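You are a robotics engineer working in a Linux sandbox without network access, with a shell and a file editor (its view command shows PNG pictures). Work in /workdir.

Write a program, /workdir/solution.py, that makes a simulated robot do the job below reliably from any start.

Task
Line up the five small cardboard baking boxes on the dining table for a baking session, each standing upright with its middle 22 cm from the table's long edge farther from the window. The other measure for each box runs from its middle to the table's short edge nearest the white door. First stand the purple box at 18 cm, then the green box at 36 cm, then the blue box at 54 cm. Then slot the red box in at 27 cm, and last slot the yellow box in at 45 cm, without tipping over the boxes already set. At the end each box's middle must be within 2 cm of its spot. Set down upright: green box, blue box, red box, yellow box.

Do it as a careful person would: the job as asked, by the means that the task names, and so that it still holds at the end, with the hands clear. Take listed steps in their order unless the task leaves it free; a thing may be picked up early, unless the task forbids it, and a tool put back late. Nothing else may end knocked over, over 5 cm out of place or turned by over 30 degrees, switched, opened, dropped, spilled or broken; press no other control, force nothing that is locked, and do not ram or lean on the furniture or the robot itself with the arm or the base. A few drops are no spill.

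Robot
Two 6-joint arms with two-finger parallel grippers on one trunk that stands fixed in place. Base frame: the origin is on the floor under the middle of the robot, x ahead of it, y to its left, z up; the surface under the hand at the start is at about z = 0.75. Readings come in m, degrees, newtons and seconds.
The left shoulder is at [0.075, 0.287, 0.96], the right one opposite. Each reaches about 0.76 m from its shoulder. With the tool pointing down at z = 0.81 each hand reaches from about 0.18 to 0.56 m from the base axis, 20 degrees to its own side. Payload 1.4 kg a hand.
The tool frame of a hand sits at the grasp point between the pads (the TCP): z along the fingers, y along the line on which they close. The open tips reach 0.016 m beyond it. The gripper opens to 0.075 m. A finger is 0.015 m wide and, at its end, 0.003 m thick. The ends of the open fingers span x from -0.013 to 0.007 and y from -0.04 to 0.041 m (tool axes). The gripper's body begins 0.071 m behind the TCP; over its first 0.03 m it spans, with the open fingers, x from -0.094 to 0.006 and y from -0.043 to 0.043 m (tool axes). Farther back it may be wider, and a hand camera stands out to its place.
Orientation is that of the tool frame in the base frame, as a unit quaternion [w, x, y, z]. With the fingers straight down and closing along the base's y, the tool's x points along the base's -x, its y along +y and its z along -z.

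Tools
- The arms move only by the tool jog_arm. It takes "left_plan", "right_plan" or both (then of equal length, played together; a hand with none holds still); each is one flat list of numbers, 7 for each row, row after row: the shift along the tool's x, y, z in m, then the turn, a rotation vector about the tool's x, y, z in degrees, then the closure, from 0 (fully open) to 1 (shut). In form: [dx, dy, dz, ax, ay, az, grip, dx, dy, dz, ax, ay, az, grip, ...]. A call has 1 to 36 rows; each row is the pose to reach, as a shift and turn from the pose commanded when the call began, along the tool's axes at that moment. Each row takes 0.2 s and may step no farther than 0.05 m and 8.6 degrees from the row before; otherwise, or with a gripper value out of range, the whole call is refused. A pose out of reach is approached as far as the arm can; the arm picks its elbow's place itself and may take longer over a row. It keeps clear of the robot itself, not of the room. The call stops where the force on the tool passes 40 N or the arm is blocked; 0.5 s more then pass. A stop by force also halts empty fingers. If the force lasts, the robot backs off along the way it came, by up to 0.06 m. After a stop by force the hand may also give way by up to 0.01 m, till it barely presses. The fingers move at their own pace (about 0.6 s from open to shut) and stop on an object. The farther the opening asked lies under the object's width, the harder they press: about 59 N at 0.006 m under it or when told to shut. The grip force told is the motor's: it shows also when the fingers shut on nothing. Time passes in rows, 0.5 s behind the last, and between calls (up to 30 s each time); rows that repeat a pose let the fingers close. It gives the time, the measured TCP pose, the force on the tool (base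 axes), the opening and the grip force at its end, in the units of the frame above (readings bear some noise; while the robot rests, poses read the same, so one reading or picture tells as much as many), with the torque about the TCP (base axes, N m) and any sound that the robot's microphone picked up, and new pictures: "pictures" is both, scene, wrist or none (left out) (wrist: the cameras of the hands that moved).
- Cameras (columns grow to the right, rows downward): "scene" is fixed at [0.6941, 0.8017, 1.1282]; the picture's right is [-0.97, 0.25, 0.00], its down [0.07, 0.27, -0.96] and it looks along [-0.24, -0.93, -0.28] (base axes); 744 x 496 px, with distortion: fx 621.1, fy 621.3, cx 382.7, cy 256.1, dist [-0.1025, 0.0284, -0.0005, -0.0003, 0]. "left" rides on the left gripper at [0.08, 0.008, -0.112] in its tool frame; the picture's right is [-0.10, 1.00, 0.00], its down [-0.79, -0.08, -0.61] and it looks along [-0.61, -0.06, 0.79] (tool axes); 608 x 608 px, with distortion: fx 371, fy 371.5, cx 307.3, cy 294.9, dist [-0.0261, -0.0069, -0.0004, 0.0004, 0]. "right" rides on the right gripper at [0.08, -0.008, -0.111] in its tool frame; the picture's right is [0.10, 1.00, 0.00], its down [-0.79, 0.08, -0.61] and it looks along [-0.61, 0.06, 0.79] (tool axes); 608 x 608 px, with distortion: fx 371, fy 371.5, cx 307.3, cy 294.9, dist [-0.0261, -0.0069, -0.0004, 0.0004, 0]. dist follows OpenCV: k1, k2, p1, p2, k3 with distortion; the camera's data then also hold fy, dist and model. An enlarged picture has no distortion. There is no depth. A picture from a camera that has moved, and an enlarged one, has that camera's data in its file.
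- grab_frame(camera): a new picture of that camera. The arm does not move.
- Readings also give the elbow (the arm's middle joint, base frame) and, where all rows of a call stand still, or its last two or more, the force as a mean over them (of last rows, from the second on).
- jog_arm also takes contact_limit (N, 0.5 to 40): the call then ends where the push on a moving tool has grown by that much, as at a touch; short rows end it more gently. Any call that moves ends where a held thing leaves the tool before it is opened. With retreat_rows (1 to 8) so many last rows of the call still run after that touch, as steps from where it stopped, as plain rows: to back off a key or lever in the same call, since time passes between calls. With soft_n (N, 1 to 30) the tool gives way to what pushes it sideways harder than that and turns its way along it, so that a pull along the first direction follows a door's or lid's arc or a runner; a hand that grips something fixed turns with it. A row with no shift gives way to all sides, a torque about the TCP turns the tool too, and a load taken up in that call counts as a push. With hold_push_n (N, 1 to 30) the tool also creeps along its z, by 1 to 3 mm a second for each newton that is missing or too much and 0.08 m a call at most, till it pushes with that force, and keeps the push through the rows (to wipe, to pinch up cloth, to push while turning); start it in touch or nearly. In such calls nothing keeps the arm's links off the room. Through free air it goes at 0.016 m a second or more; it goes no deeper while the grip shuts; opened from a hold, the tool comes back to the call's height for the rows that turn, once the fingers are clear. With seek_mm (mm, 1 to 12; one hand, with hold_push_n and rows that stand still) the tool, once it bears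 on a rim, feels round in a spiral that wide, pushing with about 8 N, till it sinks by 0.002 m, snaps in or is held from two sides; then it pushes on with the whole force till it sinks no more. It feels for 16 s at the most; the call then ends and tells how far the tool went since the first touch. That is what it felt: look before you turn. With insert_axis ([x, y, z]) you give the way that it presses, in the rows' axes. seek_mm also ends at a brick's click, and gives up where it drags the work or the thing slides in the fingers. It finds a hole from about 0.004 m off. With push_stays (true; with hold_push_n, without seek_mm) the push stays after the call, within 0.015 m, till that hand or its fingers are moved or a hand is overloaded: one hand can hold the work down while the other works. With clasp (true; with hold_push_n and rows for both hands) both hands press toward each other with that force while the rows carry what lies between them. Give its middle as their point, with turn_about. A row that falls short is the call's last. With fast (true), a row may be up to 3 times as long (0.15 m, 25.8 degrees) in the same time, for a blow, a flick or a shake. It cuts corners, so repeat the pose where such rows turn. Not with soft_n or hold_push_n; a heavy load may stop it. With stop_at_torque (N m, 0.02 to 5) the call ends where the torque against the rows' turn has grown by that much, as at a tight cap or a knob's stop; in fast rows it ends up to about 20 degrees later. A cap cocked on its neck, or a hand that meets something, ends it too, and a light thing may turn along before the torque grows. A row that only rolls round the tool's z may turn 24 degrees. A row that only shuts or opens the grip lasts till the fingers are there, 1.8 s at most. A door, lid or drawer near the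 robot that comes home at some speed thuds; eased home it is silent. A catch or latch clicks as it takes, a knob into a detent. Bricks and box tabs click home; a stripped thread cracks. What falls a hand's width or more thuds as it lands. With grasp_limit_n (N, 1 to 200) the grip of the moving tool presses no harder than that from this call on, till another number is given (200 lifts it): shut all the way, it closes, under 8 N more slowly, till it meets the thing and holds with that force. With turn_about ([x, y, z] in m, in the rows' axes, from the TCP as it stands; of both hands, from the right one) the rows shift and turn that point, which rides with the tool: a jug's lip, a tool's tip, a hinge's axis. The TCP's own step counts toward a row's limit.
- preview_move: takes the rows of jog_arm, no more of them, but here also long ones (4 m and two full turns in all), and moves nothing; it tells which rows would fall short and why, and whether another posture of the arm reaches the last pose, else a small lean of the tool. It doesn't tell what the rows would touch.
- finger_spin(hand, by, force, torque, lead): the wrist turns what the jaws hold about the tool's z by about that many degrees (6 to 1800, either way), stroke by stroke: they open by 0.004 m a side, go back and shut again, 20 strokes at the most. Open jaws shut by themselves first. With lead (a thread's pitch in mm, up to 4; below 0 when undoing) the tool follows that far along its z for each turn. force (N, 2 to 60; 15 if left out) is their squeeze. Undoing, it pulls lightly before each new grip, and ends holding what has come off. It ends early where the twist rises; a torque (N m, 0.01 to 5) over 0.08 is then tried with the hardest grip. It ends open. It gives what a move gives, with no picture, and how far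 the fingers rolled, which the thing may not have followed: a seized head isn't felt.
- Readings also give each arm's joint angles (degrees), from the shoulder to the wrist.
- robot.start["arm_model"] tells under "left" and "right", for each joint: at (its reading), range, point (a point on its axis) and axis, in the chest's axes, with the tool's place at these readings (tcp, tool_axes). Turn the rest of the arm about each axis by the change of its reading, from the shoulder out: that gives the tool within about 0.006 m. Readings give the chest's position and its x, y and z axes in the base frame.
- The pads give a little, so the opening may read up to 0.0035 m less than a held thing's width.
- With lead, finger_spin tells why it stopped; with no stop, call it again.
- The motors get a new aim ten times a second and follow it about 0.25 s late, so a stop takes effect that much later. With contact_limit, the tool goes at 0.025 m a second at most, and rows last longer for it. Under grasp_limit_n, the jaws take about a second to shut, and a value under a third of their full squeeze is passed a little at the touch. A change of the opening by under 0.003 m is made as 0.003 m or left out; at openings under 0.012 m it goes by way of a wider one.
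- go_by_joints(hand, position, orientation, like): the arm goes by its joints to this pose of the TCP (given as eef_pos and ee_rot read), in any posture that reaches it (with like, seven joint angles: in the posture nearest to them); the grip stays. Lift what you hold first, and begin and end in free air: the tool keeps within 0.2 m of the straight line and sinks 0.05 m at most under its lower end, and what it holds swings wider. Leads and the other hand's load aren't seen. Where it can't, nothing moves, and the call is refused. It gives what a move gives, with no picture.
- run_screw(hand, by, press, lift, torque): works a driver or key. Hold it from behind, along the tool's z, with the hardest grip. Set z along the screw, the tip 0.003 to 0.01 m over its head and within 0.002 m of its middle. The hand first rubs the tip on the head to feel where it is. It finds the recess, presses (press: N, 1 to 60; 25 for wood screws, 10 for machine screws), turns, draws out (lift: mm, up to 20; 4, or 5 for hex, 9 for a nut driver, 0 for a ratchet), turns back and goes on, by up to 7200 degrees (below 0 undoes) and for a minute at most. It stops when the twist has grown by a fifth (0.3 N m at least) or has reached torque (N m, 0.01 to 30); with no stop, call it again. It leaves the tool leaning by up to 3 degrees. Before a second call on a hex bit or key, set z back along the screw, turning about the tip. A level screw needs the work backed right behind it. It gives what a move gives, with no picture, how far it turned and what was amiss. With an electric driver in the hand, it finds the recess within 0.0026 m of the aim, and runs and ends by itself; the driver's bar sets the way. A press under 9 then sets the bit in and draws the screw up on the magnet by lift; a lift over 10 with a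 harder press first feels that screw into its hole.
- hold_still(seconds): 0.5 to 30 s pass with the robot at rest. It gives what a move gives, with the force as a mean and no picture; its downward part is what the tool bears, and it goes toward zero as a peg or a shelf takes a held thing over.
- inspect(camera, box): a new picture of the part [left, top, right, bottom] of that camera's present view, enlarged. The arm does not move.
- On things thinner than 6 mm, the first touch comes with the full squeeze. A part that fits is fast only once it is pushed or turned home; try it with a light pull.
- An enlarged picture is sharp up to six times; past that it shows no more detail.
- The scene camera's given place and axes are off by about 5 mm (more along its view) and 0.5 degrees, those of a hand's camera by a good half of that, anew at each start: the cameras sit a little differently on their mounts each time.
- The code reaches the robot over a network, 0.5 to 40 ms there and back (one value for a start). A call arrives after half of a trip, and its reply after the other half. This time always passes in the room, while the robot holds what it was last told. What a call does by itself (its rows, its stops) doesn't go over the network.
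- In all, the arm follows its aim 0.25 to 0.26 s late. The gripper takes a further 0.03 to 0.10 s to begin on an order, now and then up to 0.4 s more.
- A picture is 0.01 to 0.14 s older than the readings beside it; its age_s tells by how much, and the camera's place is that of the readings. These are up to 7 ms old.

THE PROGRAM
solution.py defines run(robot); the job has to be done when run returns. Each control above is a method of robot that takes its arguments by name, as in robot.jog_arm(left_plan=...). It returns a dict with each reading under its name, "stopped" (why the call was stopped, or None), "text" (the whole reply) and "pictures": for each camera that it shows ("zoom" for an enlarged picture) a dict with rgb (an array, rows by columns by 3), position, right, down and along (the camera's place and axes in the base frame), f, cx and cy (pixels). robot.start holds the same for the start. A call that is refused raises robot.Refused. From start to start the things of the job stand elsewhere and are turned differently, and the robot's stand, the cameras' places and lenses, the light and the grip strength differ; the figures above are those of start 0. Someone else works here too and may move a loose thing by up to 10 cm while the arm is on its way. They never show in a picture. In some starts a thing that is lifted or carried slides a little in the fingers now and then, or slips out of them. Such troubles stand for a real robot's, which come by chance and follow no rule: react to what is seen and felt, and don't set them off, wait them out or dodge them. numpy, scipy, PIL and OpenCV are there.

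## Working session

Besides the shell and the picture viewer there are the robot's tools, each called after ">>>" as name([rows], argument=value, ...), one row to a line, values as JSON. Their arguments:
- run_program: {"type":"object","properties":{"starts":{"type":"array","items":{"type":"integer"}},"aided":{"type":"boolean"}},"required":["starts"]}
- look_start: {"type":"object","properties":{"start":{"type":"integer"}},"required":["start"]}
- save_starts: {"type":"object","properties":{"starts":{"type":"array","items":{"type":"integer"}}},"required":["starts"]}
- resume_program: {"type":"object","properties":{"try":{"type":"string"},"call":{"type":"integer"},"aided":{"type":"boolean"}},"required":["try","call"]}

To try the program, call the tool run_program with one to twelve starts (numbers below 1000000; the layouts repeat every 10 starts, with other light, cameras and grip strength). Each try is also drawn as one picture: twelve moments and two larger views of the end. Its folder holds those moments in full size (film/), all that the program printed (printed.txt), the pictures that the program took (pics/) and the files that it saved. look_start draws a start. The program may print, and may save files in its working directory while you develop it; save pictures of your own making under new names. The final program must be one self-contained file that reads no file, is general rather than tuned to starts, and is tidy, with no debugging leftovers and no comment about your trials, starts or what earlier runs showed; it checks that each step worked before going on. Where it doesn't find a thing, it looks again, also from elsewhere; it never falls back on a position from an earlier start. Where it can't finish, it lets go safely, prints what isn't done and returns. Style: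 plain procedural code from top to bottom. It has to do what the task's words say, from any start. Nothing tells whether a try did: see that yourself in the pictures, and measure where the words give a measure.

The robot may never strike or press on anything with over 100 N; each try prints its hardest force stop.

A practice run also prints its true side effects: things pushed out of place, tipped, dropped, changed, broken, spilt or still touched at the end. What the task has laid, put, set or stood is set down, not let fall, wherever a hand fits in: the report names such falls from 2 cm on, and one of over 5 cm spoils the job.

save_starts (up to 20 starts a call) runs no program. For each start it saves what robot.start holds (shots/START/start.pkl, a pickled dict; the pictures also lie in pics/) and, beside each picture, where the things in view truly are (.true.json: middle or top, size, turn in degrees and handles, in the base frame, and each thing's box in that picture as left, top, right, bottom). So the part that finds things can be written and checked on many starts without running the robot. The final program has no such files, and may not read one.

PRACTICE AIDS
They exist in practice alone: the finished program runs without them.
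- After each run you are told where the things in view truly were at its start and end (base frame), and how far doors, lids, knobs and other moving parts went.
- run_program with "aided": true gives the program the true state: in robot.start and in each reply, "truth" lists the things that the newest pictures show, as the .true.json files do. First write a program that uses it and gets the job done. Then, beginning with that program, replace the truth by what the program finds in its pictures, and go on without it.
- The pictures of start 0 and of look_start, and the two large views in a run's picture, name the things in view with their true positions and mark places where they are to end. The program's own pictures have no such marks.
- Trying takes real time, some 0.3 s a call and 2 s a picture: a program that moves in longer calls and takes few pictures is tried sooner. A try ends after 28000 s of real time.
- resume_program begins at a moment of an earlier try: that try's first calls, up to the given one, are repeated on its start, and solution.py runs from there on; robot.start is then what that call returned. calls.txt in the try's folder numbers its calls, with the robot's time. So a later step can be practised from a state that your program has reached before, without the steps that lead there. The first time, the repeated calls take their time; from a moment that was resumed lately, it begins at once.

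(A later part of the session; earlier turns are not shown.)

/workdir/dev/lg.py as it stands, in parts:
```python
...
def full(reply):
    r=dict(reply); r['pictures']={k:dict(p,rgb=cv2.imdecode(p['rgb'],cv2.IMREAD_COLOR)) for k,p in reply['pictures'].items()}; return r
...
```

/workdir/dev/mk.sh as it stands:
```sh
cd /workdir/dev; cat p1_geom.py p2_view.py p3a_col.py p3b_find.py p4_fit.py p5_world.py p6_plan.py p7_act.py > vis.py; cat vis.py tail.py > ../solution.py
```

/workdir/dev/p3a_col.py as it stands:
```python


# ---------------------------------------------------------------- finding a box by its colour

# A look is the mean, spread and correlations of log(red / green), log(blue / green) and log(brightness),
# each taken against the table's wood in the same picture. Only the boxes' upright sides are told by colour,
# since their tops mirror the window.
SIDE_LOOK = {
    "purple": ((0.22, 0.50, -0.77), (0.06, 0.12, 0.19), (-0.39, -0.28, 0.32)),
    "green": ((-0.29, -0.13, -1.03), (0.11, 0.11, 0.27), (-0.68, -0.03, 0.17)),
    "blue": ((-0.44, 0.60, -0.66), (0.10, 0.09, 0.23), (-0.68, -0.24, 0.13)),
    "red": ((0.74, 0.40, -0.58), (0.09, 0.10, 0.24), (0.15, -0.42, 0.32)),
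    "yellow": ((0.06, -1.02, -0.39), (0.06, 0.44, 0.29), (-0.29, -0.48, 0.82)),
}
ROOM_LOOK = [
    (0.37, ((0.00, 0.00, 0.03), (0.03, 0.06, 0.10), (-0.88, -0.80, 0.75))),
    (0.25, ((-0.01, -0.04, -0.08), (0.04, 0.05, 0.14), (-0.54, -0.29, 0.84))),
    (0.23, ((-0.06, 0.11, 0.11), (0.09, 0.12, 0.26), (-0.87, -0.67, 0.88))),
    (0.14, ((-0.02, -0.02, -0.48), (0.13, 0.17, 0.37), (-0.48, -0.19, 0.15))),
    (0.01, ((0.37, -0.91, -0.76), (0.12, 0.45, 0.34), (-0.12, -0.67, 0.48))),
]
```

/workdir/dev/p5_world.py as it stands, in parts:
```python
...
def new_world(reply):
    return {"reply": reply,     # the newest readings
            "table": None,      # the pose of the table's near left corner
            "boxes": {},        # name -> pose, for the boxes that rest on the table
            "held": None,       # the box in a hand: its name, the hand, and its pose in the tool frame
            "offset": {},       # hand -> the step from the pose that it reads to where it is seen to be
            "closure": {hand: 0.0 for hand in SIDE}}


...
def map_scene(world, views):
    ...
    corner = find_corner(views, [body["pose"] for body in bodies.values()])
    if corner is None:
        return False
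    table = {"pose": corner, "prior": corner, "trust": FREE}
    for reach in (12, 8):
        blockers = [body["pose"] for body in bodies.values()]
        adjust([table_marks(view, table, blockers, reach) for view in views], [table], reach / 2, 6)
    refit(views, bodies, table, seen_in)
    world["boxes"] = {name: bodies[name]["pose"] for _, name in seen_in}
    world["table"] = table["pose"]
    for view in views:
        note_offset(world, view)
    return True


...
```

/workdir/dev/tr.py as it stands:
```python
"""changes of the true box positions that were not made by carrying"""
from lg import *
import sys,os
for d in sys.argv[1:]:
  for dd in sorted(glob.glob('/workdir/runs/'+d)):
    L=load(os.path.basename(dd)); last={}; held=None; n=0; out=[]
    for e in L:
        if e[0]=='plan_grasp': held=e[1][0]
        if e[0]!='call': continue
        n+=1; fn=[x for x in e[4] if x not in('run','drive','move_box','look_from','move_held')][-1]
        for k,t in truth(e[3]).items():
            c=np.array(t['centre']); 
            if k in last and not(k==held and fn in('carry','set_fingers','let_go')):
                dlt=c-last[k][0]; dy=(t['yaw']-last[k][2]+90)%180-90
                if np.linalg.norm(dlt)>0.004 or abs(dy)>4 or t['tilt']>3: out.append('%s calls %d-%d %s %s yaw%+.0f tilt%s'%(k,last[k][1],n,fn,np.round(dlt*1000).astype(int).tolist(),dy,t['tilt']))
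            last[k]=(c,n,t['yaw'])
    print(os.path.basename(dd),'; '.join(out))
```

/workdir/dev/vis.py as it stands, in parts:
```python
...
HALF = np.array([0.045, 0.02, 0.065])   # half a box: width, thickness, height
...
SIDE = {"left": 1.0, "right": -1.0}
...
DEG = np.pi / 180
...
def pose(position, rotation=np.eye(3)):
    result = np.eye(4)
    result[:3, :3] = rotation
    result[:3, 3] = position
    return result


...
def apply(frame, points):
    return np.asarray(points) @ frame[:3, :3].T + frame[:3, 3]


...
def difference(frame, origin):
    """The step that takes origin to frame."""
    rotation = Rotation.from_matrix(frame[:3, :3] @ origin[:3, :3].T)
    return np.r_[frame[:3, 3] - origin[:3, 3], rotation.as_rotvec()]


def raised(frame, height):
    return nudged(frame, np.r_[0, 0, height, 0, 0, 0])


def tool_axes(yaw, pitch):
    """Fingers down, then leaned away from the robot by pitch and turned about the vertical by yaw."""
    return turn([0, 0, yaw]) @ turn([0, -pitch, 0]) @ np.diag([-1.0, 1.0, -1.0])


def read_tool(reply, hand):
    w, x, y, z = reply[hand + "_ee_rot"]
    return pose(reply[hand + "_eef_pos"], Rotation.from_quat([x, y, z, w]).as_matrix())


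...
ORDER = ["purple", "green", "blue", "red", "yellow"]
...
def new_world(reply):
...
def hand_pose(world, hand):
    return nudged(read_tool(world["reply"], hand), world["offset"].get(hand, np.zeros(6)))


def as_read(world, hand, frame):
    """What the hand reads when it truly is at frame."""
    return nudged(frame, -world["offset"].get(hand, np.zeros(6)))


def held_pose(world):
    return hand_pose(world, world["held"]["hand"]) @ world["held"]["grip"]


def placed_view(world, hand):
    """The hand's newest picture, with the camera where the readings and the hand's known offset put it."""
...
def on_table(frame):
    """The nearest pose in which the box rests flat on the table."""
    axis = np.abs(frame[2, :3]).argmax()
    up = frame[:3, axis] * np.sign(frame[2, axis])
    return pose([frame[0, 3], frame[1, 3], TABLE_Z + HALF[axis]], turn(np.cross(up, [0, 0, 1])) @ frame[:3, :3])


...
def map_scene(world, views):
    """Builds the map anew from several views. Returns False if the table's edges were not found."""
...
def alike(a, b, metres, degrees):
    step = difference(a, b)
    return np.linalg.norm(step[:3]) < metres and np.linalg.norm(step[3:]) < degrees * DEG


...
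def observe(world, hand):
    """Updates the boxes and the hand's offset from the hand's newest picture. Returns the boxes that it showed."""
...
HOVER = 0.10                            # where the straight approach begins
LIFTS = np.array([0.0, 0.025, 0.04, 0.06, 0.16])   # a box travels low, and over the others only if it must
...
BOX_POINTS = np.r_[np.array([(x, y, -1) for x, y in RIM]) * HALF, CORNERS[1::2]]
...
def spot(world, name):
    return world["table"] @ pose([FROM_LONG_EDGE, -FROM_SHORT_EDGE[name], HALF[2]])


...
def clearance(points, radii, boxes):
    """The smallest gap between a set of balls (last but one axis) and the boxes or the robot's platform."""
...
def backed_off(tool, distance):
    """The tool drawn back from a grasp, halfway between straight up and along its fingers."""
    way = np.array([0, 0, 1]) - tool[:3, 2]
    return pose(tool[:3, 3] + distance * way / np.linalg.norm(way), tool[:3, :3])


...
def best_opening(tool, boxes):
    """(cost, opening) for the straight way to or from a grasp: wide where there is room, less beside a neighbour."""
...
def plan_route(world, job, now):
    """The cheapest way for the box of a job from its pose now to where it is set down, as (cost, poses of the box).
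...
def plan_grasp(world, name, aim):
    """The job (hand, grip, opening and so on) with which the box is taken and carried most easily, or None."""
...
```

```bash
cd /workdir/dev; export OMP_NUM_THREADS=1 OPENBLAS_NUM_THREADS=1; cat > p7_act.py <<'E'


# ---------------------------------------------------------------- moving

FULL_OPENING = 0.075
GRIP_FORCE = 14
NEAT, GOOD_ENOUGH = 0.010, 0.016     # a box is set again once if it misses its spot by the first, always by the second
MOST_TRIES = 9


def station(x, y, z, yaw, pitch):
    return pose([x, y, z], tool_axes(yaw * DEG, pitch * DEG))


PARKED = {hand: station(0.27, 0.42 * side, 1.05, -25 * side, 25) for hand, side in SIDE.items()}
IN_FRONT = {hand: station(0.27, 0.2 * side, 1.08, -8 * side, 20) for hand, side in SIDE.items()}
ACROSS = [{"left": station(0.45, 0.21, 0.965, -98, 30), "right": station(0.33, -0.25, 1.05, 55, 16)},
          {"left": station(0.45, 0.27, 0.965, -116, 30), "right": station(0.33, -0.2, 1.05, 70, 16)}]
ELSEWHERE = [{hand: station(0.33, 0.15 * side, 1.14, 0, 35) for hand, side in SIDE.items()},
             {hand: station(0.33, 0.3 * side, 1.04, -55 * side, 16) for hand, side in SIDE.items()},
             {hand: station(0.30, 0.15 * side, 1.03, 35 * side, 16) for hand, side in SIDE.items()}]


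def drive(robot, world, paths, pace=0.03, **options):
    """Moves each hand smoothly through its list of true poses, at about pace metres a row, and takes pictures."""
    tracks = {}
    for hand, frames in paths.items():
        origin = np.linalg.inv(read_tool(world["reply"], hand))
        track = np.array([np.zeros(6)] + [difference(origin @ as_read(world, hand, frame), np.eye(4)) for frame in frames])
        steps = np.diff(track, axis=0)
        rows = np.maximum(np.linalg.norm(steps[:, :3], axis=1) / pace, np.linalg.norm(steps[:, 3:], axis=1) / (5 * DEG))
        tracks[hand] = track, np.r_[0, np.cumsum(rows + 1e-6)]
    count = int(np.clip(np.ceil(max(rows[-1] for _, rows in tracks.values())), 2, 35))
    share = np.r_[np.arange(1, count + 1) / count, 1]
    share = share ** 2 * (3 - 2 * share)
    for hand, (track, rows) in tracks.items():
        plan = np.array([np.interp(share * rows[-1], rows, column) for column in track.T]).T
        plan = np.c_[plan[:, :3], plan[:, 3:] / DEG, np.full(len(plan), world["closure"][hand])]
        options[hand + "_plan"] = plan.ravel().tolist()
    world["reply"] = robot.jog_arm(**{"pictures": "wrist", **options})


def set_fingers(robot, world, hand, opening):
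    world["closure"][hand] = 1 - opening / FULL_OPENING
    plan = [0, 0, 0, 0, 0, 0, world["closure"][hand]]
    world["reply"] = robot.jog_arm(**{hand + "_plan": plan}, grasp_limit_n=GRIP_FORCE)


def grips_box(world, hand):
    return abs(world["reply"][hand + "_grip_width"] - 2 * HALF[1]) < 0.006


def withdraw(robot, world, hand):
    drive(robot, world, {hand: [backed_off(hand_pose(world, hand), HOVER)]}, 0.015, pictures="none")


def look_from(robot, world, stations):
    world["closure"] = {hand: 0.0 for hand in SIDE}
    drive(robot, world, {hand: [frame] for hand, frame in stations.items()})


def look_over(robot, world):
    """Looks at the boxes from the front, and from elsewhere till all have been seen. Forgets those not found."""
    seen = set()
    for stations in [IN_FRONT] + ELSEWHERE:
        look_from(robot, world, stations)
        for hand in stations:
            seen |= observe(world, hand)
        if len(seen) == len(ORDER):
            break
    world["boxes"] = {name: frame for name, frame in world["boxes"].items() if name in seen}


def survey(robot, world):
    """Maps the table's edges and the boxes afresh, from more places if need be. Returns whether it found the table."""
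    views = []
    for stations in [IN_FRONT] + ACROSS + ELSEWHERE:
        look_from(robot, world, stations)
        views += [placed_view(world, hand) for hand in stations]
        if len(views) >= 4 and map_scene(world, views):
            if len(world["boxes"]) < len(ORDER):
                look_over(robot, world)
            return True
    return False


def pick_up(robot, world, job):
    """Steers the open fingers round the box by the hand's camera and shuts them. Returns whether they hold it."""
    name, hand, tool = job["name"], job["hand"], np.linalg.inv(job["grip"])
    idle = "left" if hand == "right" else "right"
    play = job["opening"] / 2 - HALF[1]
    world["boxes"][name] = job["start"]
    planned = dict(world["boxes"])
    world["closure"][hand] = 1 - job["opening"] / FULL_OPENING

    def aim(distance):
        return backed_off(world["boxes"][name] @ tool, distance)

    def error(distance):
        """How far the hand is from its aim: along the box, across it and in height."""
        return np.abs((hand_pose(world, hand) - aim(distance))[:3, 3] @ job["start"][:3, :3])

    def as_planned():
        return all(alike(world["boxes"][key], frame, 0.015, 6) for key, frame in planned.items())

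    drive(robot, world, {hand: [aim(HOVER)], idle: [PARKED[idle]]})
    if name not in observe(world, hand) or not as_planned():
        return False
    for _ in range(4):
        drive(robot, world, {hand: [aim(0.06)]}, 0.015)
        if name not in observe(world, hand) or not as_planned():
            return False
        if np.all(error(0.06) < [0.010, 0.3 * play + 0.001, 0.012]):
            break
    for _ in range(3 if error(0.06)[1] < play else 0):
        drive(robot, world, {hand: [aim(0)]}, 0.01)
        observe(world, hand)
        if world["reply"]["stopped"] or np.all(error(0) < [0.008, 0.008, 0.005]) or error(0).max() > 0.025:
            break
    if as_planned() and not world["reply"]["stopped"] and np.all(error(0) < [0.014, 0.012, 0.010]):
        grip = np.linalg.inv(hand_pose(world, hand)) @ world["boxes"][name]
        set_fingers(robot, world, hand, 0)
        if grips_box(world, hand):
            world["held"] = dict(job, grip=grip)
            del world["boxes"][name]
            return True
        set_fingers(robot, world, hand, job["opening"])
    withdraw(robot, world, hand)
    return False


def move_held(robot, world, frames, pace):
    """Takes the held box through these poses and looks at it. Returns whether it is still in the fingers."""
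    held = world["held"]
    drive(robot, world, {held["hand"]: [frame @ np.linalg.inv(held["grip"]) for frame in frames]}, pace)
    if not grips_box(world, held["hand"]):
        return False
    observe(world, held["hand"])
    return True


def set_down(robot, world, place):
    """Lowers the held box till it is seen to stand on the table."""
    for _ in range(4):
        if not move_held(robot, world, [raised(place, -0.003)], 0.006) or held_pose(world)[2, 3] < place[2, 3] + 0.003:
            return


def carry(robot, world):
    """Carries the held box in short stages, planning anew after each, and stands it on the table."""
    held = world["held"]
    place = on_table(held_pose(world))
    for _ in range(3):
        if not move_held(robot, world, [raised(place, LIFTS[1] + 0.004)], 0.008):
            return
        if held_pose(world)[2, 3] > place[2, 3] + LIFTS[1] - 0.007:
            break
    for stages in range(24):
        route = plan_route(world, held, held_pose(world))[1]
        depth = HALF[2] - np.linalg.inv(held["grip"])[2, 3]
        if len(route) > 8 and (depth < 0.006 or world["reply"]["stopped"] or stages > 18):
            held["aim"] = "down"
            route = plan_route(world, held, held_pose(world))[1]
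        place = route[-1]
        stage = [frame for frame in route[1:] if frame[2, 3] > place[2, 3] + 0.01][:10]
        if len(route) <= 3 or not stage:
            break
        if not move_held(robot, world, stage, 0.011):
            return
    for _ in range(2):
        if np.linalg.norm(held_pose(world)[:2, 3] - place[:2, 3]) < 0.005:
            break
        if not move_held(robot, world, [raised(place, LIFTS[1])], 0.008):
            return
    set_down(robot, world, place)


def let_go(robot, world):
    """Opens the fingers and draws them back from the box."""
    name, hand = world["held"]["name"], world["held"]["hand"]
    opening = max(best_opening(hand_pose(world, hand), list(world["boxes"].values()))[1], 0.057)
    world["boxes"][name] = on_table(held_pose(world))
    world["held"] = None
    set_fingers(robot, world, hand, opening)
    withdraw(robot, world, hand)


# ---------------------------------------------------------------- the job

def miss(world, name):
    """How far the box stands from its spot."""
    if name not in world["boxes"]:
        return np.inf
    return np.linalg.norm(world["boxes"][name][:3, 3] - spot(world, name)[:3, 3])


def move_box(robot, world, name):
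    """One try at taking the box to its spot, or at clearing that spot. Returns False if no grasp was found."""
    place = apply(spot(world, name), BOX_POINTS + [0, 0, 0.01])
    in_the_way = [key for key, frame in world["boxes"].items() if key != name and clearance(place, 0, [frame]) < 0.012]
    job = plan_grasp(world, in_the_way[0], "aside") if in_the_way else plan_grasp(world, name, "spot")
    if job and pick_up(robot, world, job):
        carry(robot, world)
        let_go(robot, world)
    return job is not None


def line_up(robot, world):
    """Does the job. Returns None, or what kept it from finishing."""
    if not survey(robot, world):
        return "the table's edges were not found"
    tries, checked = dict.fromkeys(ORDER, 0), False
    name = None
    while True:
        waiting = [key for key in ORDER if tries[key] == 0
                   or miss(world, key) > (NEAT if key == name and tries[key] == 1 else GOOD_ENOUGH)]
        if not waiting and checked:
            return None
        if not waiting:
            name, checked = None, True
            if not survey(robot, world):
                return "the table's edges were not found for the last check"
            continue
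        name, checked = waiting[0], False
        tries[name] += 1
        if name not in world["boxes"]:
            return f"the {name} box was not found standing on the table"
        if tries[name] > MOST_TRIES:
            return f"the {name} box did not come to its spot in {MOST_TRIES} tries"
        if not move_box(robot, world, name):
            return f"no safe way was found to take the {name} box to its spot"
        look_over(robot, world)


def run(robot):
    world = new_world(robot.start)
    problem = line_up(robot, world)
    print(problem, {name: round(1000 * float(miss(world, name)), 1) for name in ORDER})
E
sh mk.sh; python -c "import vis"
```

```text
(no output)
```

>>> run_program(starts=[30,33,35,36], aided=true)

```text
start 30: the program ran to its end; ended at 295 s after 92 calls; force stops 0; side effects: none; picture: runs/007_start30/film.png
truly, at the start (base frame, m): sultanas box middle [0.504, -0.1, 0.815], turned 180.0 degrees; dining table top [0.595, -0.325, 0.75], turned 90.0 degrees; ground almonds box middle [0.586, -0.177, 0.815], turned 180.0 degrees; marzipan box middle [0.7, -0.232, 0.815], turned -180.0 degrees; cake cases box middle [0.591, 0.189, 0.815], turned 180.0 degrees; strawberry jelly box middle [0.604, 0.077, 0.815], turned 180.0 degrees
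truly, at the end (base frame, m): sultanas box middle [0.442, 0.123, 0.815], turned 180.0 degrees; dining table top [0.595, -0.325, 0.75], turned 90.0 degrees; ground almonds box middle [0.439, -0.057, 0.815], turned -180.0 degrees; marzipan box middle [0.438, -0.237, 0.815], turned 178.0 degrees; cake cases box middle [0.437, 0.032, 0.815], turned 180.0 degrees; strawberry jelly box middle [0.438, -0.146, 0.815], turned -180.0 degrees
None {'purple': 1.5, 'green': 2.0, 'blue': 3.9, 'red': 4.4, 'yellow': 3.5}

start 33: the program ran to its end; ended at 232 s after 74 calls; force stops 0; side effects: none; picture: runs/007_start33/film.png
truly, at the start (base frame, m): sultanas box middle [0.513, -0.04, 0.815], turned 180.0 degrees; dining table top [0.545, -0.325, 0.75], turned 90.0 degrees; ground almonds box middle [0.479, -0.274, 0.815], turned 180.0 degrees; marzipan box middle [0.457, -0.36, 0.815], turned -180.0 degrees; cake cases box middle [0.534, 0.167, 0.815], turned 180.0 degrees; strawberry jelly box middle [0.622, 0.045, 0.815], turned 180.0 degrees
truly, at the end (base frame, m): sultanas box middle [0.39, 0.124, 0.815], turned -180.0 degrees; dining table top [0.545, -0.325, 0.75], turned 90.0 degrees; ground almonds box middle [0.39, -0.055, 0.815], turned 180.0 degrees; marzipan box middle [0.391, -0.235, 0.815], turned -179.0 degrees; cake cases box middle [0.389, 0.032, 0.815], turned 180.0 degrees; strawberry jelly box middle [0.388, -0.148, 0.815], turned -179.0 degrees; blue breakfast bowl middle [0.8, 0.15, 0.782], turned 90.0 degrees; dessert spoon middle [0.8, 0.0, 0.755], turned 90.0 degrees
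truly, parts that move: black pepper lid turns from 0 (shut) to 115 (open) degrees: -0 at the start, -0 to -0 on the way, -0 at the end; table salt lid turns from 0 (shut) to 115 (open) degrees: -0 at the start, -0 to -0 on the way, -0 at the end
None {'purple': 2.2, 'green': 2.1, 'blue': 0.5, 'red': 2.5, 'yellow': 4.4}

start 35: the program ran to its end; ended at 265 s after 81 calls; force stops 0; side effects: none; picture: runs/007_start35/film.png
truly, at the start (base frame, m): sultanas box middle [0.587, -0.066, 0.815], turned -180.0 degrees; dining table top [0.595, -0.275, 0.75], turned 90.0 degrees; ground almonds box middle [0.698, -0.105, 0.815], turned -180.0 degrees; marzipan box middle [0.524, -0.249, 0.815], turned -180.0 degrees; cake cases box middle [0.552, 0.173, 0.815], turned -180.0 degrees; strawberry jelly box middle [0.638, 0.099, 0.815], turned -180.0 degrees
truly, at the end (base frame, m): sultanas box middle [0.446, 0.166, 0.815], turned 179.0 degrees; dining table top [0.595, -0.275, 0.75], turned 90.0 degrees; ground almonds box middle [0.44, -0.006, 0.815], turned -179.0 degrees; marzipan box middle [0.442, -0.184, 0.815], turned 180.0 degrees; cake cases box middle [0.442, 0.081, 0.815], turned -180.0 degrees; strawberry jelly box middle [0.439, -0.095, 0.815], turned -180.0 degrees; blue breakfast bowl middle [0.85, 0.2, 0.782], turned 90.0 degrees
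None {'purple': 8.5, 'green': 0.5, 'blue': 1.6, 'red': 2.4, 'yellow': 1.9}

start 36: the program ran to its end; ended at 254 s after 79 calls; force stops 0; side effects: none; picture: runs/007_start36/film.png
truly, at the start (base frame, m): sultanas box middle [0.518, -0.081, 0.815], turned 180.0 degrees; ground almonds box middle [0.51, -0.186, 0.815], turned 180.0 degrees; marzipan box middle [0.435, -0.251, 0.815], turned -180.0 degrees; cake cases box middle [0.554, 0.235, 0.815], turned 180.0 degrees; strawberry jelly box middle [0.497, 0.061, 0.815], turned 180.0 degrees
truly, at the end (base frame, m): sultanas box middle [0.389, 0.168, 0.815], turned 180.0 degrees; dining table top [0.545, -0.275, 0.75], turned 90.0 degrees; ground almonds box middle [0.389, -0.004, 0.815], turned -179.0 degrees; marzipan box middle [0.39, -0.188, 0.815], turned -179.0 degrees; cake cases box middle [0.391, 0.081, 0.815], turned 180.0 degrees; strawberry jelly box middle [0.387, -0.096, 0.815], turned 180.0 degrees; blue breakfast bowl middle [0.8, 0.2, 0.782], turned 90.0 degrees; green breakfast mug middle [0.57, -0.461, 0.796], turned 90.0 degrees; dessert spoon middle [0.8, 0.05, 0.755], turned 90.0 degrees
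None {'purple': 4.8, 'green': 3.6, 'blue': 3.3, 'red': 1.9, 'yellow': 3.8}
```

```bash
cd /workdir/dev; export OMP_NUM_THREADS=1 OPENBLAS_NUM_THREADS=1; python tr.py '007_*'; python rep.py 007_start30 | cut -c1-170
```

```text
007_start30 purple calls 11-12 set_down [0, 1, -24] yaw+0 tilt0; purple calls 22-23 set_down [7, -3, -22] yaw+0 tilt1; purple calls 23-24 set_down [-5, 0, -7] yaw+0 tilt0; green calls 35-36 set_down [0, 1, -19] yaw+0 tilt2; green calls 36-37 set_down [1, -2, -5] yaw+0 tilt0; blue calls 49-50 set_down [-1, 1, -17] yaw+0 tilt1; blue calls 50-51 set_down [-1, 0, -5] yaw+0 tilt0; red calls 66-67 set_down [0, 0, -19] yaw+1 tilt0; yellow calls 86-87 set_down [2, 1, -25] yaw+0 tilt0
007_start33 purple calls 10-11 set_down [1, 0, -34] yaw+0 tilt1; green calls 23-24 set_down [-2, 0, -22] yaw+0 tilt1; green calls 24-25 set_down [1, 0, -4] yaw+0 tilt0; blue calls 36-37 set_down [3, 4, -22] yaw+0 tilt2; blue calls 37-38 set_down [-2, 1, -4] yaw+0 tilt1; red calls 53-54 set_down [3, -1, -24] yaw+0 tilt0; yellow calls 67-68 set_down [-2, -2, -15] yaw+1 tilt1; yellow calls 68-69 set_down [-2, 3, -12] yaw+0 tilt0
007_start35 purple calls 11-12 set_down [8, -2, -26] yaw-1 tilt1; green calls 27-28 set_down [-1, -3, -30] yaw+0 tilt1; blue calls 39-40 set_down [1, 1, -22] yaw+0 tilt0; blue calls 40-41 set_down [0, 0, -4] yaw+0 tilt0; red calls 57-58 set_down [6, -1, -23] yaw+0 tilt0; yellow calls 75-76 set_down [-1, 1, -24] yaw+0 tilt0
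007_start36 purple calls 13-14 set_down [-1, -5, -24] yaw+0 tilt1; green calls 26-27 set_down [-1, 1, -23] yaw+0 tilt1; blue calls 38-39 set_down [-3, 0, -22] yaw+0 tilt1; red calls 54-55 set_down [2, -4, -25] yaw+0 tilt0; yellow calls 73-74 set_down [-2, 3, -28] yaw+0 tilt0
1 survey t2
2 survey t6 map True 5 cpu7.3
== purple right p35 off-0 o75 cpu1.4
3 pick_up t19 |pgy do[5 1 -3] cpu1.5
4 pick_up t22 r[489 -95 921] e[2 3 5] F[1, 0, 2] w75 |pgy do[-1 2 -1]
5 pick_up t25 r[507 -100 860] e[0 1 0] F[0, 2, 2] w75 |pgy do[0 -0 -0]
6 set_finge t29 r[506 -101 857] e[-0 -1 -2] F[-2, 0, 0] w40
7 carry t30 r[498 -105 866] e[-9 -4 -23] F[2, 0, -3] w40 |pgy do[-0 -1 -1] dg[-3 -2 -1 -1.3] z8 tilt3
8 carry t32 r[506 -98 888] e[0 -1 1] F[1, 0, -3] w40 |pgy do[1 -1 -0] dg[0 0 -0 0.2] z29 tilt1
9 carry t37 r[450 3 892] e[5 1 8] F[1, 1, -2] w40 |pgr do[2 -1 -0] dg[-0 -0 0 0.5] z33 tilt1
10 carry t41 r[431 92 888] e[0 -1 4] F[-4, -7, -2] w40 |pr do[0 -1 0] dg[-0 0 0 -0.5] z29 tilt1
11 carry t44 r[432 112 884] e[1 -0 1] F[-4, -7, -3] w40 |p do[0 0 0] dg[-0 0 0 -0.0] z24 tilt0
12 set_down t47 r[434 112 860] e[1 0 5] F[2, 2, 0] w40 |p do[0 0 -0] dg[0 0 0 0.0] z0 tilt0 cpu1.7
13 set_finge t50 r[434 115 861] e[1 3 0] F[-1, -1, 0] w75
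14 withdraw t52 r[406 115 949] e[1 -0 -7] F[-4, -10, -3] w75
15 look_over t56 |pgry do[4 -1 2] |pgbr do[-4 2 4]
== purple left p20 off0 o75 cpu0.8
16 pick_up t60 |pgry do[1 1 -1]
17 pick_up t62 l[427 101 916] e[4 -2 4] F[0, 0, 1] w75 |pgry do[0 0 -1]
18 pick_up t65 l[433 101 854] e[-0 -1 1] F[-1, 1, 2] w75 |p do[-1 -2 -1]
19 set_finge t70 l[432 102 852] e[-1 1 -2] F[-3, 1, 2] w39
20 carry t71 l[425 105 867] e[-7 4 -17] F[0, -1, -3] w39 |p do[0 0 -0] dg[-2 -1 -1 -0.2] z14 tilt3 cpu1.7
21 carry t74 l[431 103 882] e[1 -0 1] F[2, -2, -3] w39 |pgr do[-1 0 -1] dg[0 -0 0 -0.0] z29 tilt0
22 carry t76 l[440 124 882] e[-2 1 3] F[-1, 0, -1] w39 |p do[0 0 0] dg[0 0 0 -0.1] z29 tilt0 cpu2.1
23 set_down t81 l[445 118 860] e[7 -1 10] F[1, 0, 0] w39 |p do[0 -0 0] dg[-0 0 -0 -0.0] z7 tilt1 cpu1.9
24 set_down t84 l[441 119 853] e[3 -0 2] F[2, -2, 2] w39 |p do[0 -0 0] dg[0 -0 -0 0.3] z0 tilt0
25 set_finge t86 l[440 118 853] e[-0 -1 0] F[0, 0, 1] w75
26 withdraw t88 l[421 118 941] e[-2 -0 -10] F[1, 0, -1] w75
27 look_over t91 |pgry do[-0 -0 2] |pgbr do[0 0 1]
== green right p25 off-0 o75 cpu1.2
28 pick_up t96 |gb do[3 2 -1]
29 pick_up t98 r[575 -179 920] e[0 -0 4] F[0, 0, 1] w75 |gb do[0 0 0]
30 pick_up t102 r[588 -179 857] e[0 0 -0] F[0, 0, 2] w75 |g do[-0 -1 -1]
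31 set_finge t106 r[587 -179 854] e[-1 -0 -3] F[-5, -1, 0] w39
32 carry t108 r[582 -181 871] e[-5 -2 -16] F[2, 0, -2] w39 |g do[0 0 0] dg[-3 -3 -2 -0.4] z16 tilt2 cpu1.7
33 carry t111 r[584 -180 876] e[-2 -4 -6] F[-2, -1, -4] w39 |g do[0 0 0] dg[-0 0 0 -0.0] z22 tilt1 cpu1.6
34 carry t116 r[484 -100 878] e[2 -0 -1] F[4, 2, -2] w39 |gby do[-1 -3 -1] dg[0 0 -0 0.1] z23 tilt1
35 carry t119 r[437 -50 882] e[3 1 1] F[4, 3, -2] w39 |pgbry do[1 -1 -0] dg[1 -1 3 -1.2] z24 tilt2
36 set_down t121 r[438 -51 865] e[-1 1 10] F[-1, 0, -1] w39 |pgby do[-2 2 1] dg[1 -0 4 -1.1] z5 tilt2
37 set_down t124 r[440 -53 860] e[-0 -0 2] F[-5, -3, -1] w39 |pgby do[-0 0 -0] dg[0 0 -0 0.1] z0 tilt0
38 set_finge t126 r[442 -51 862] e[2 2 1] F[-3, -2, -1] w75
39 withdraw t128 r[423 -53 947] e[1 -1 -12] F[0, 0, -3] w75
40 look_over t131 |pgbry do[-0 2 0] |pgbry do[-2 0 2]
== blue right p45 off0 o75 cpu0.8
41 pick_up t136 |b do[5 3 -4]
42 pick_up t138 r[678 -235 920] e[1 1 4] F[1, 0, 2] w75 |b do[-0 -1 0]
43 pick_up t142 r[698 -236 855] e[-3 -1 -6] F[-9, 0, 0] w75 |b do[0 -1 -1]
44 pick_up t143 r[703 -235 862] e[2 -1 0] F[-14, -2, -1] w75 |b do[1 -2 -1]
45 set_finge t147 r[703 -234 859] e[-0 1 -3] F[-9, -2, 0] w39
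46 carry t148 r[696 -236 877] e[-7 -2 -13] F[-8, -2, -2] w39 |b do[0 0 0] dg[-3 -5 -1 -0.2] z18 tilt3
47 carry t152 r[593 -237 872] e[-1 -2 -12] F[7, 1, -3] w39 |b do[0 0 0] dg[0 -0 -0 -0.0] z12 tilt2
48 carry t156 r[492 -237 881] e[-1 1 -3] F[4, 0, -2] w39 |b do[-0 0 0] dg[-0 -0 -0 0.0] z22 tilt0
49 carry t159 r[444 -236 885] e[2 1 1] F[4, 1, -2] w39 |b do[0 0 0] dg[2 0 3 -1.3] z22 tilt1
50 set_down t162 r[443 -236 868] e[2 -1 8] F[0, 0, 1] w39 |b do[0 0 0] dg[0 -0 0 -0.0] z5 tilt1
51 set_down t164 r[442 -234 862] e[1 -0 2] F[-3, -1, 0] w39 |b do[-0 0 0] dg[0 -0 -0 0.5] z0 tilt0
52 set_finge t167 r[443 -234 862] e[2 0 -0] F[-3, -2, 2] w75
53 withdraw t169 r[408 -232 951] e[2 1 -4] F[4, 1, -2] w75
54 look_over t171 |pgbry do[-0 -2 -0] |pgbry do[-3 -2 5]
== red left p25 off-0 o75 cpu1.0
55 pick_up t176 |ry do[1 -3 -2]
56 pick_up t178 l[578 192 912] e[-1 0 -2] F[-3, 0, 0] w75 |ry do[-0 0 -1]
57 pick_up t181 l[594 192 860] e[1 0 4] F[-4, 0, 0] w75 |ry do[0 -0 -0]
58 set_finge t184 l[593 193 856] e[-1 0 -4] F[4, -1, 1] w39
59 carry t186 l[588 193 875] e[-5 0 -14] F[-5, 1, -3] w39 |ry do[0 1 -1] dg[-5 2 -2 -0.5] z19 tilt2
60 carry t190 l[487 216 877] e[0 2 -5] F[5, 0, -2] w39 |ry do[-0 2 -0] dg[0 0 0 0.2] z22 tilt1
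61 carry t194 l[385 216 883] e[-1 -0 1] F[4, 0, -1] w39 |pr do[-0 0 0] dg[-0 -0 0 0.1] z28 tilt0
62 carry t198 l[306 156 881] e[0 0 -1] F[-2, 3, -2] w39 |gr do[2 0 1] dg[0 0 0 -0.2] z26 tilt1
63 carry t201 l[309 57 882] e[2 1 1] F[-2, 4, -2] w39 |gr do[3 1 0] dg[2 -1 5 -1.6] z22 tilt2 cpu2.2
64 carry t206 l[412 27 887] e[1 -1 2] F[-4, 3, -2] w39 |pgr do[-1 -1 -1] dg[-0 0 0 0.0] z27 tilt0
65 carry t209 l[442 26 886] e[-0 -1 0] F[-5, 3, -4] w39 |pgr do[-0 0 0] dg[0 -0 0 -0.1] z27 tilt1
66 carry t211 l[438 28 882] e[1 -1 -4] F[2, -2, -1] w39 |pgr do[0 -0 -0] dg[0 0 0 -0.0] z21 tilt1
67 set_down t214 l[437 28 862] e[-0 -0 4] F[1, -1, -2] w39 |pgr do[0 1 0] dg[0 -0 -0 0.2] z2 tilt0
68 set_finge t216 l[438 28 861] e[1 -0 -1] F[3, -2, 0] w75
69 withdraw t218 l[419 30 954] e[1 1 -4] F[1, 0, -2] w75
70 look_over t220 |pgbry do[-2 -0 2] |pgbr do[-1 0 1]
== yellow left p40 off12 o75 cpu1.2
71 pick_up t226 |y do[1 -2 -5]
72 pick_up t228 l[574 75 924] e[1 -3 5] F[1, -2, 1] w75 |y do[-1 -0 0]
73 pick_up t231 l[593 79 863] e[-1 1 -0] F[-1, -1, 2] w75 |y do[-0 0 -0]
74 set_finge t235 l[593 78 858] e[0 -1 -4] F[-4, 1, 0] w39
75 carry t237 l[584 82 866] e[-9 4 -26] F[0, 1, -4] w39 |y do[0 0 -0] dg[-5 3 -2 -0.8] z7 tilt3
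76 carry t240 l[590 78 884] e[-1 3 -3] F[6, -2, -4] w39 |y do[0 0 0] dg[-0 -0 0 0.1] z24 tilt1
77 carry t244 l[590 164 902] e[0 -4 4] F[6, -3, -2] w39 |y do[0 0 0] dg[5 1 5 0.8] z36 tilt1
78 carry t248 l[500 216 889] e[1 1 -0] F[5, 0, -2] w39 |y do[0 0 0] dg[-1 -0 0 -0.1] z24 tilt1
79 carry t252 l[400 215 886] e[0 -0 -3] F[3, 0, -2] w39 |py do[-0 2 -0] dg[0 -0 -0 0.2] z22 tilt1
80 carry t256 l[303 163 890] e[3 -1 0] F[3, -1, -1] w39 |ry do[2 1 1] dg[-0 -0 0 -0.1] z27 tilt2 cpu1.7
81 carry t261 l[285 66 889] e[1 3 1] F[0, 4, -3] w39 |gy do[2 -0 2] dg[1 0 -0 0.1] z27 tilt1 cpu1.5
82 carry t265 l[278 -33 888] e[2 0 2] F[0, 4, -2] w39 |pby do[4 0 0] dg[2 -0 2 0.4] z24 tilt0
83 carry t270 l[298 -135 893] e[-0 -2 3] F[-2, 5, -2] w39 |gbry do[-1 -2 -1] dg[-0 -0 0 0.1] z28 tilt1
84 carry t273 l[399 -144 891] e[0 2 1] F[-4, 7, -3] w39 |gby do[-2 0 -1] dg[-1 -0 0 -0.1] z25 tilt0
85 carry t276 l[419 -155 893] e[1 -1 1] F[-5, 8, -2] w39 |gby do[-2 0 -0] dg[0 0 -0 -0.0] z26 tilt0
86 carry t277 l[424 -152 892] e[0 -0 0] F[0, -2, 0] w39 |gby do[0 -0 -0] dg[0 -0 -0 0.0] z25 tilt0
87 set_down t280 l[425 -151 867] e[2 -0 3] F[3, -7, 2] w39 |gby do[1 0 0] dg[0 -0 0 -0.0] z0 tilt0
88 set_finge t282 l[424 -152 867] e[-1 -1 -0] F[0, 0, 0] w75
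89 withdraw t284 l[392 -152 961] e[3 0 1] F[-2, 5, -1] w75
90 look_over t288 |pgry do[-4 1 4] |pgbry do[1 1 -0]
91 survey t290
92 survey t295 map True 5 cpu8.9
```

View /workdir/runs/007_start33/film.png

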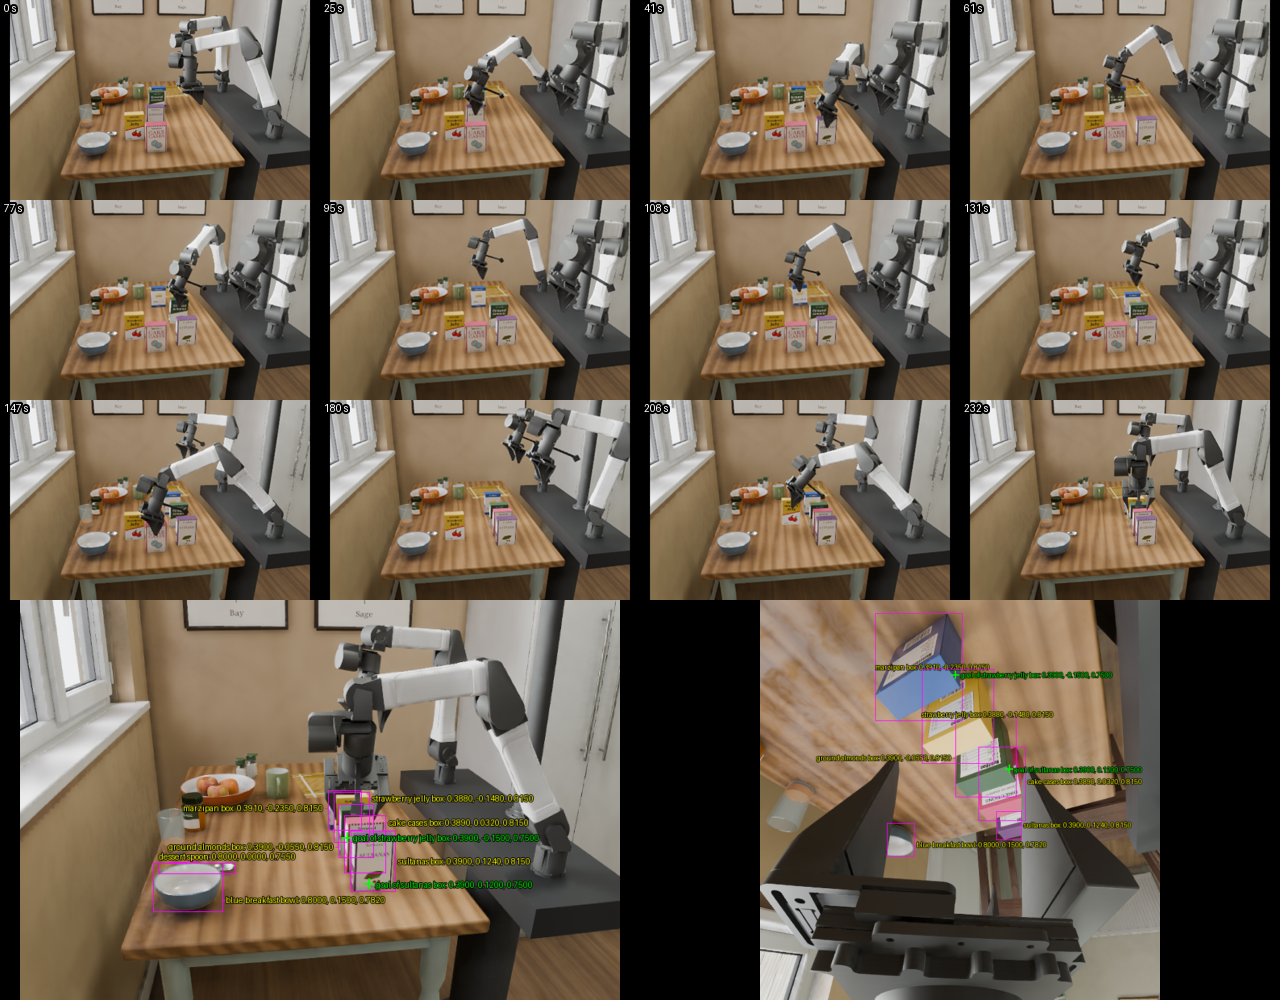

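```bash
cd /workdir/dev; export OMP_NUM_THREADS=1 OPENBLAS_NUM_THREADS=1; python - <<'E'
s=open('p7_act.py').read()
a=s.index('def look_over'); b=s.index('def pick_up')
s=s[:a]+'''def look_over(robot, world):
    """Looks at the boxes from the front, and from elsewhere till all have been seen."""
    world["unseen"] = set(ORDER)
    for stations in [IN_FRONT] + ELSEWHERE:
        look_from(robot, world, stations)
        for hand in stations:
            world["unseen"] -= observe(world, hand)
        if not world["unseen"]:
            return


def survey(robot, world):
    """Maps the table's edges and the boxes afresh, from more places if need be. Returns whether it found the table."""
    views = []
    for stations in [IN_FRONT] + ACROSS + ELSEWHERE:
        look_from(robot, world, stations)
        views += [placed_view(world, hand) for hand in stations]
        if len(views) >= 4 and map_scene(world, views):
            if world["unseen"]:
                look_over(robot, world)
            return True
    return False


'''+s[b:]
a=s.index('def line_up')
s=s[:a]+'''def line_up(robot, world):
    """Does the job. Returns None, or what kept it from finishing."""
    if not survey(robot, world):
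        return "the table's edges were not found"
    tries, checked, name = dict.fromkeys(ORDER, 0), False, None
    while True:
        waiting = [key for key in ORDER if miss(world, key) > (NEAT if key == name and tries[key] == 1 else GOOD_ENOUGH)]
        if not waiting and checked:
            return None
        if not waiting:
            name, checked = None, True
            if not survey(robot, world):
                look_over(robot, world)
            continue
        name, checked = waiting[0], False
        tries[name] += 1
        if name in world["unseen"]:
            survey(robot, world)
        if name in world["unseen"]:
            return f"the {name} box was not found standing on the table"
        if tries[name] > MOST_TRIES:
            return f"the {name} box did not come to its spot in {MOST_TRIES} tries"
        if not move_box(robot, world, name):
            return f"no safe way was found to take the {name} box to its spot"
        look_over(robot, world)


def run(robot):
    world = new_world(robot.start)
    try:
        problem = line_up(robot, world)
    except robot.Refused as refusal:
        problem = f"a move was refused ({refusal})"
    if world["held"]:
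        set_down(robot, world, on_table(held_pose(world)))
        let_go(robot, world)
    for stations in (IN_FRONT, PARKED):
        drive(robot, world, {hand: [frame] for hand, frame in stations.items()}, pictures="none")
    left = [name for name in ORDER if name in world["unseen"] or miss(world, name) > GOOD_ENOUGH]
    if left:
        print(f"Not done: {problem or 'the last check failed'}. Not seen standing at their spots: {', '.join(left)}.")
    else:
        print("Done: all five boxes stand at their spots.")
'''
open('p7_act.py','w').write(s)
s=open('p5_world.py').read()
s=s.replace('''            "held": None, ''','''            "unseen": set(ORDER),   # the boxes that the last look round did not show
            "held": None, ''')
s=s.replace('''    world["boxes"] = {name: bodies[name]["pose"] for _, name in seen_in}
''','''    world["boxes"].update({name: bodies[name]["pose"] for _, name in seen_in})
    world["unseen"] = set(ORDER) - {name for _, name in seen_in}
''')
open('p5_world.py','w').write(s)
E
sed -i "s/fn in('carry','set_fingers','let_go')/fn in('carry','set_fingers','let_go','set_down','withdraw')/" tr.py; sh mk.sh; python -c "import vis"
```

```text
(no output)
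```

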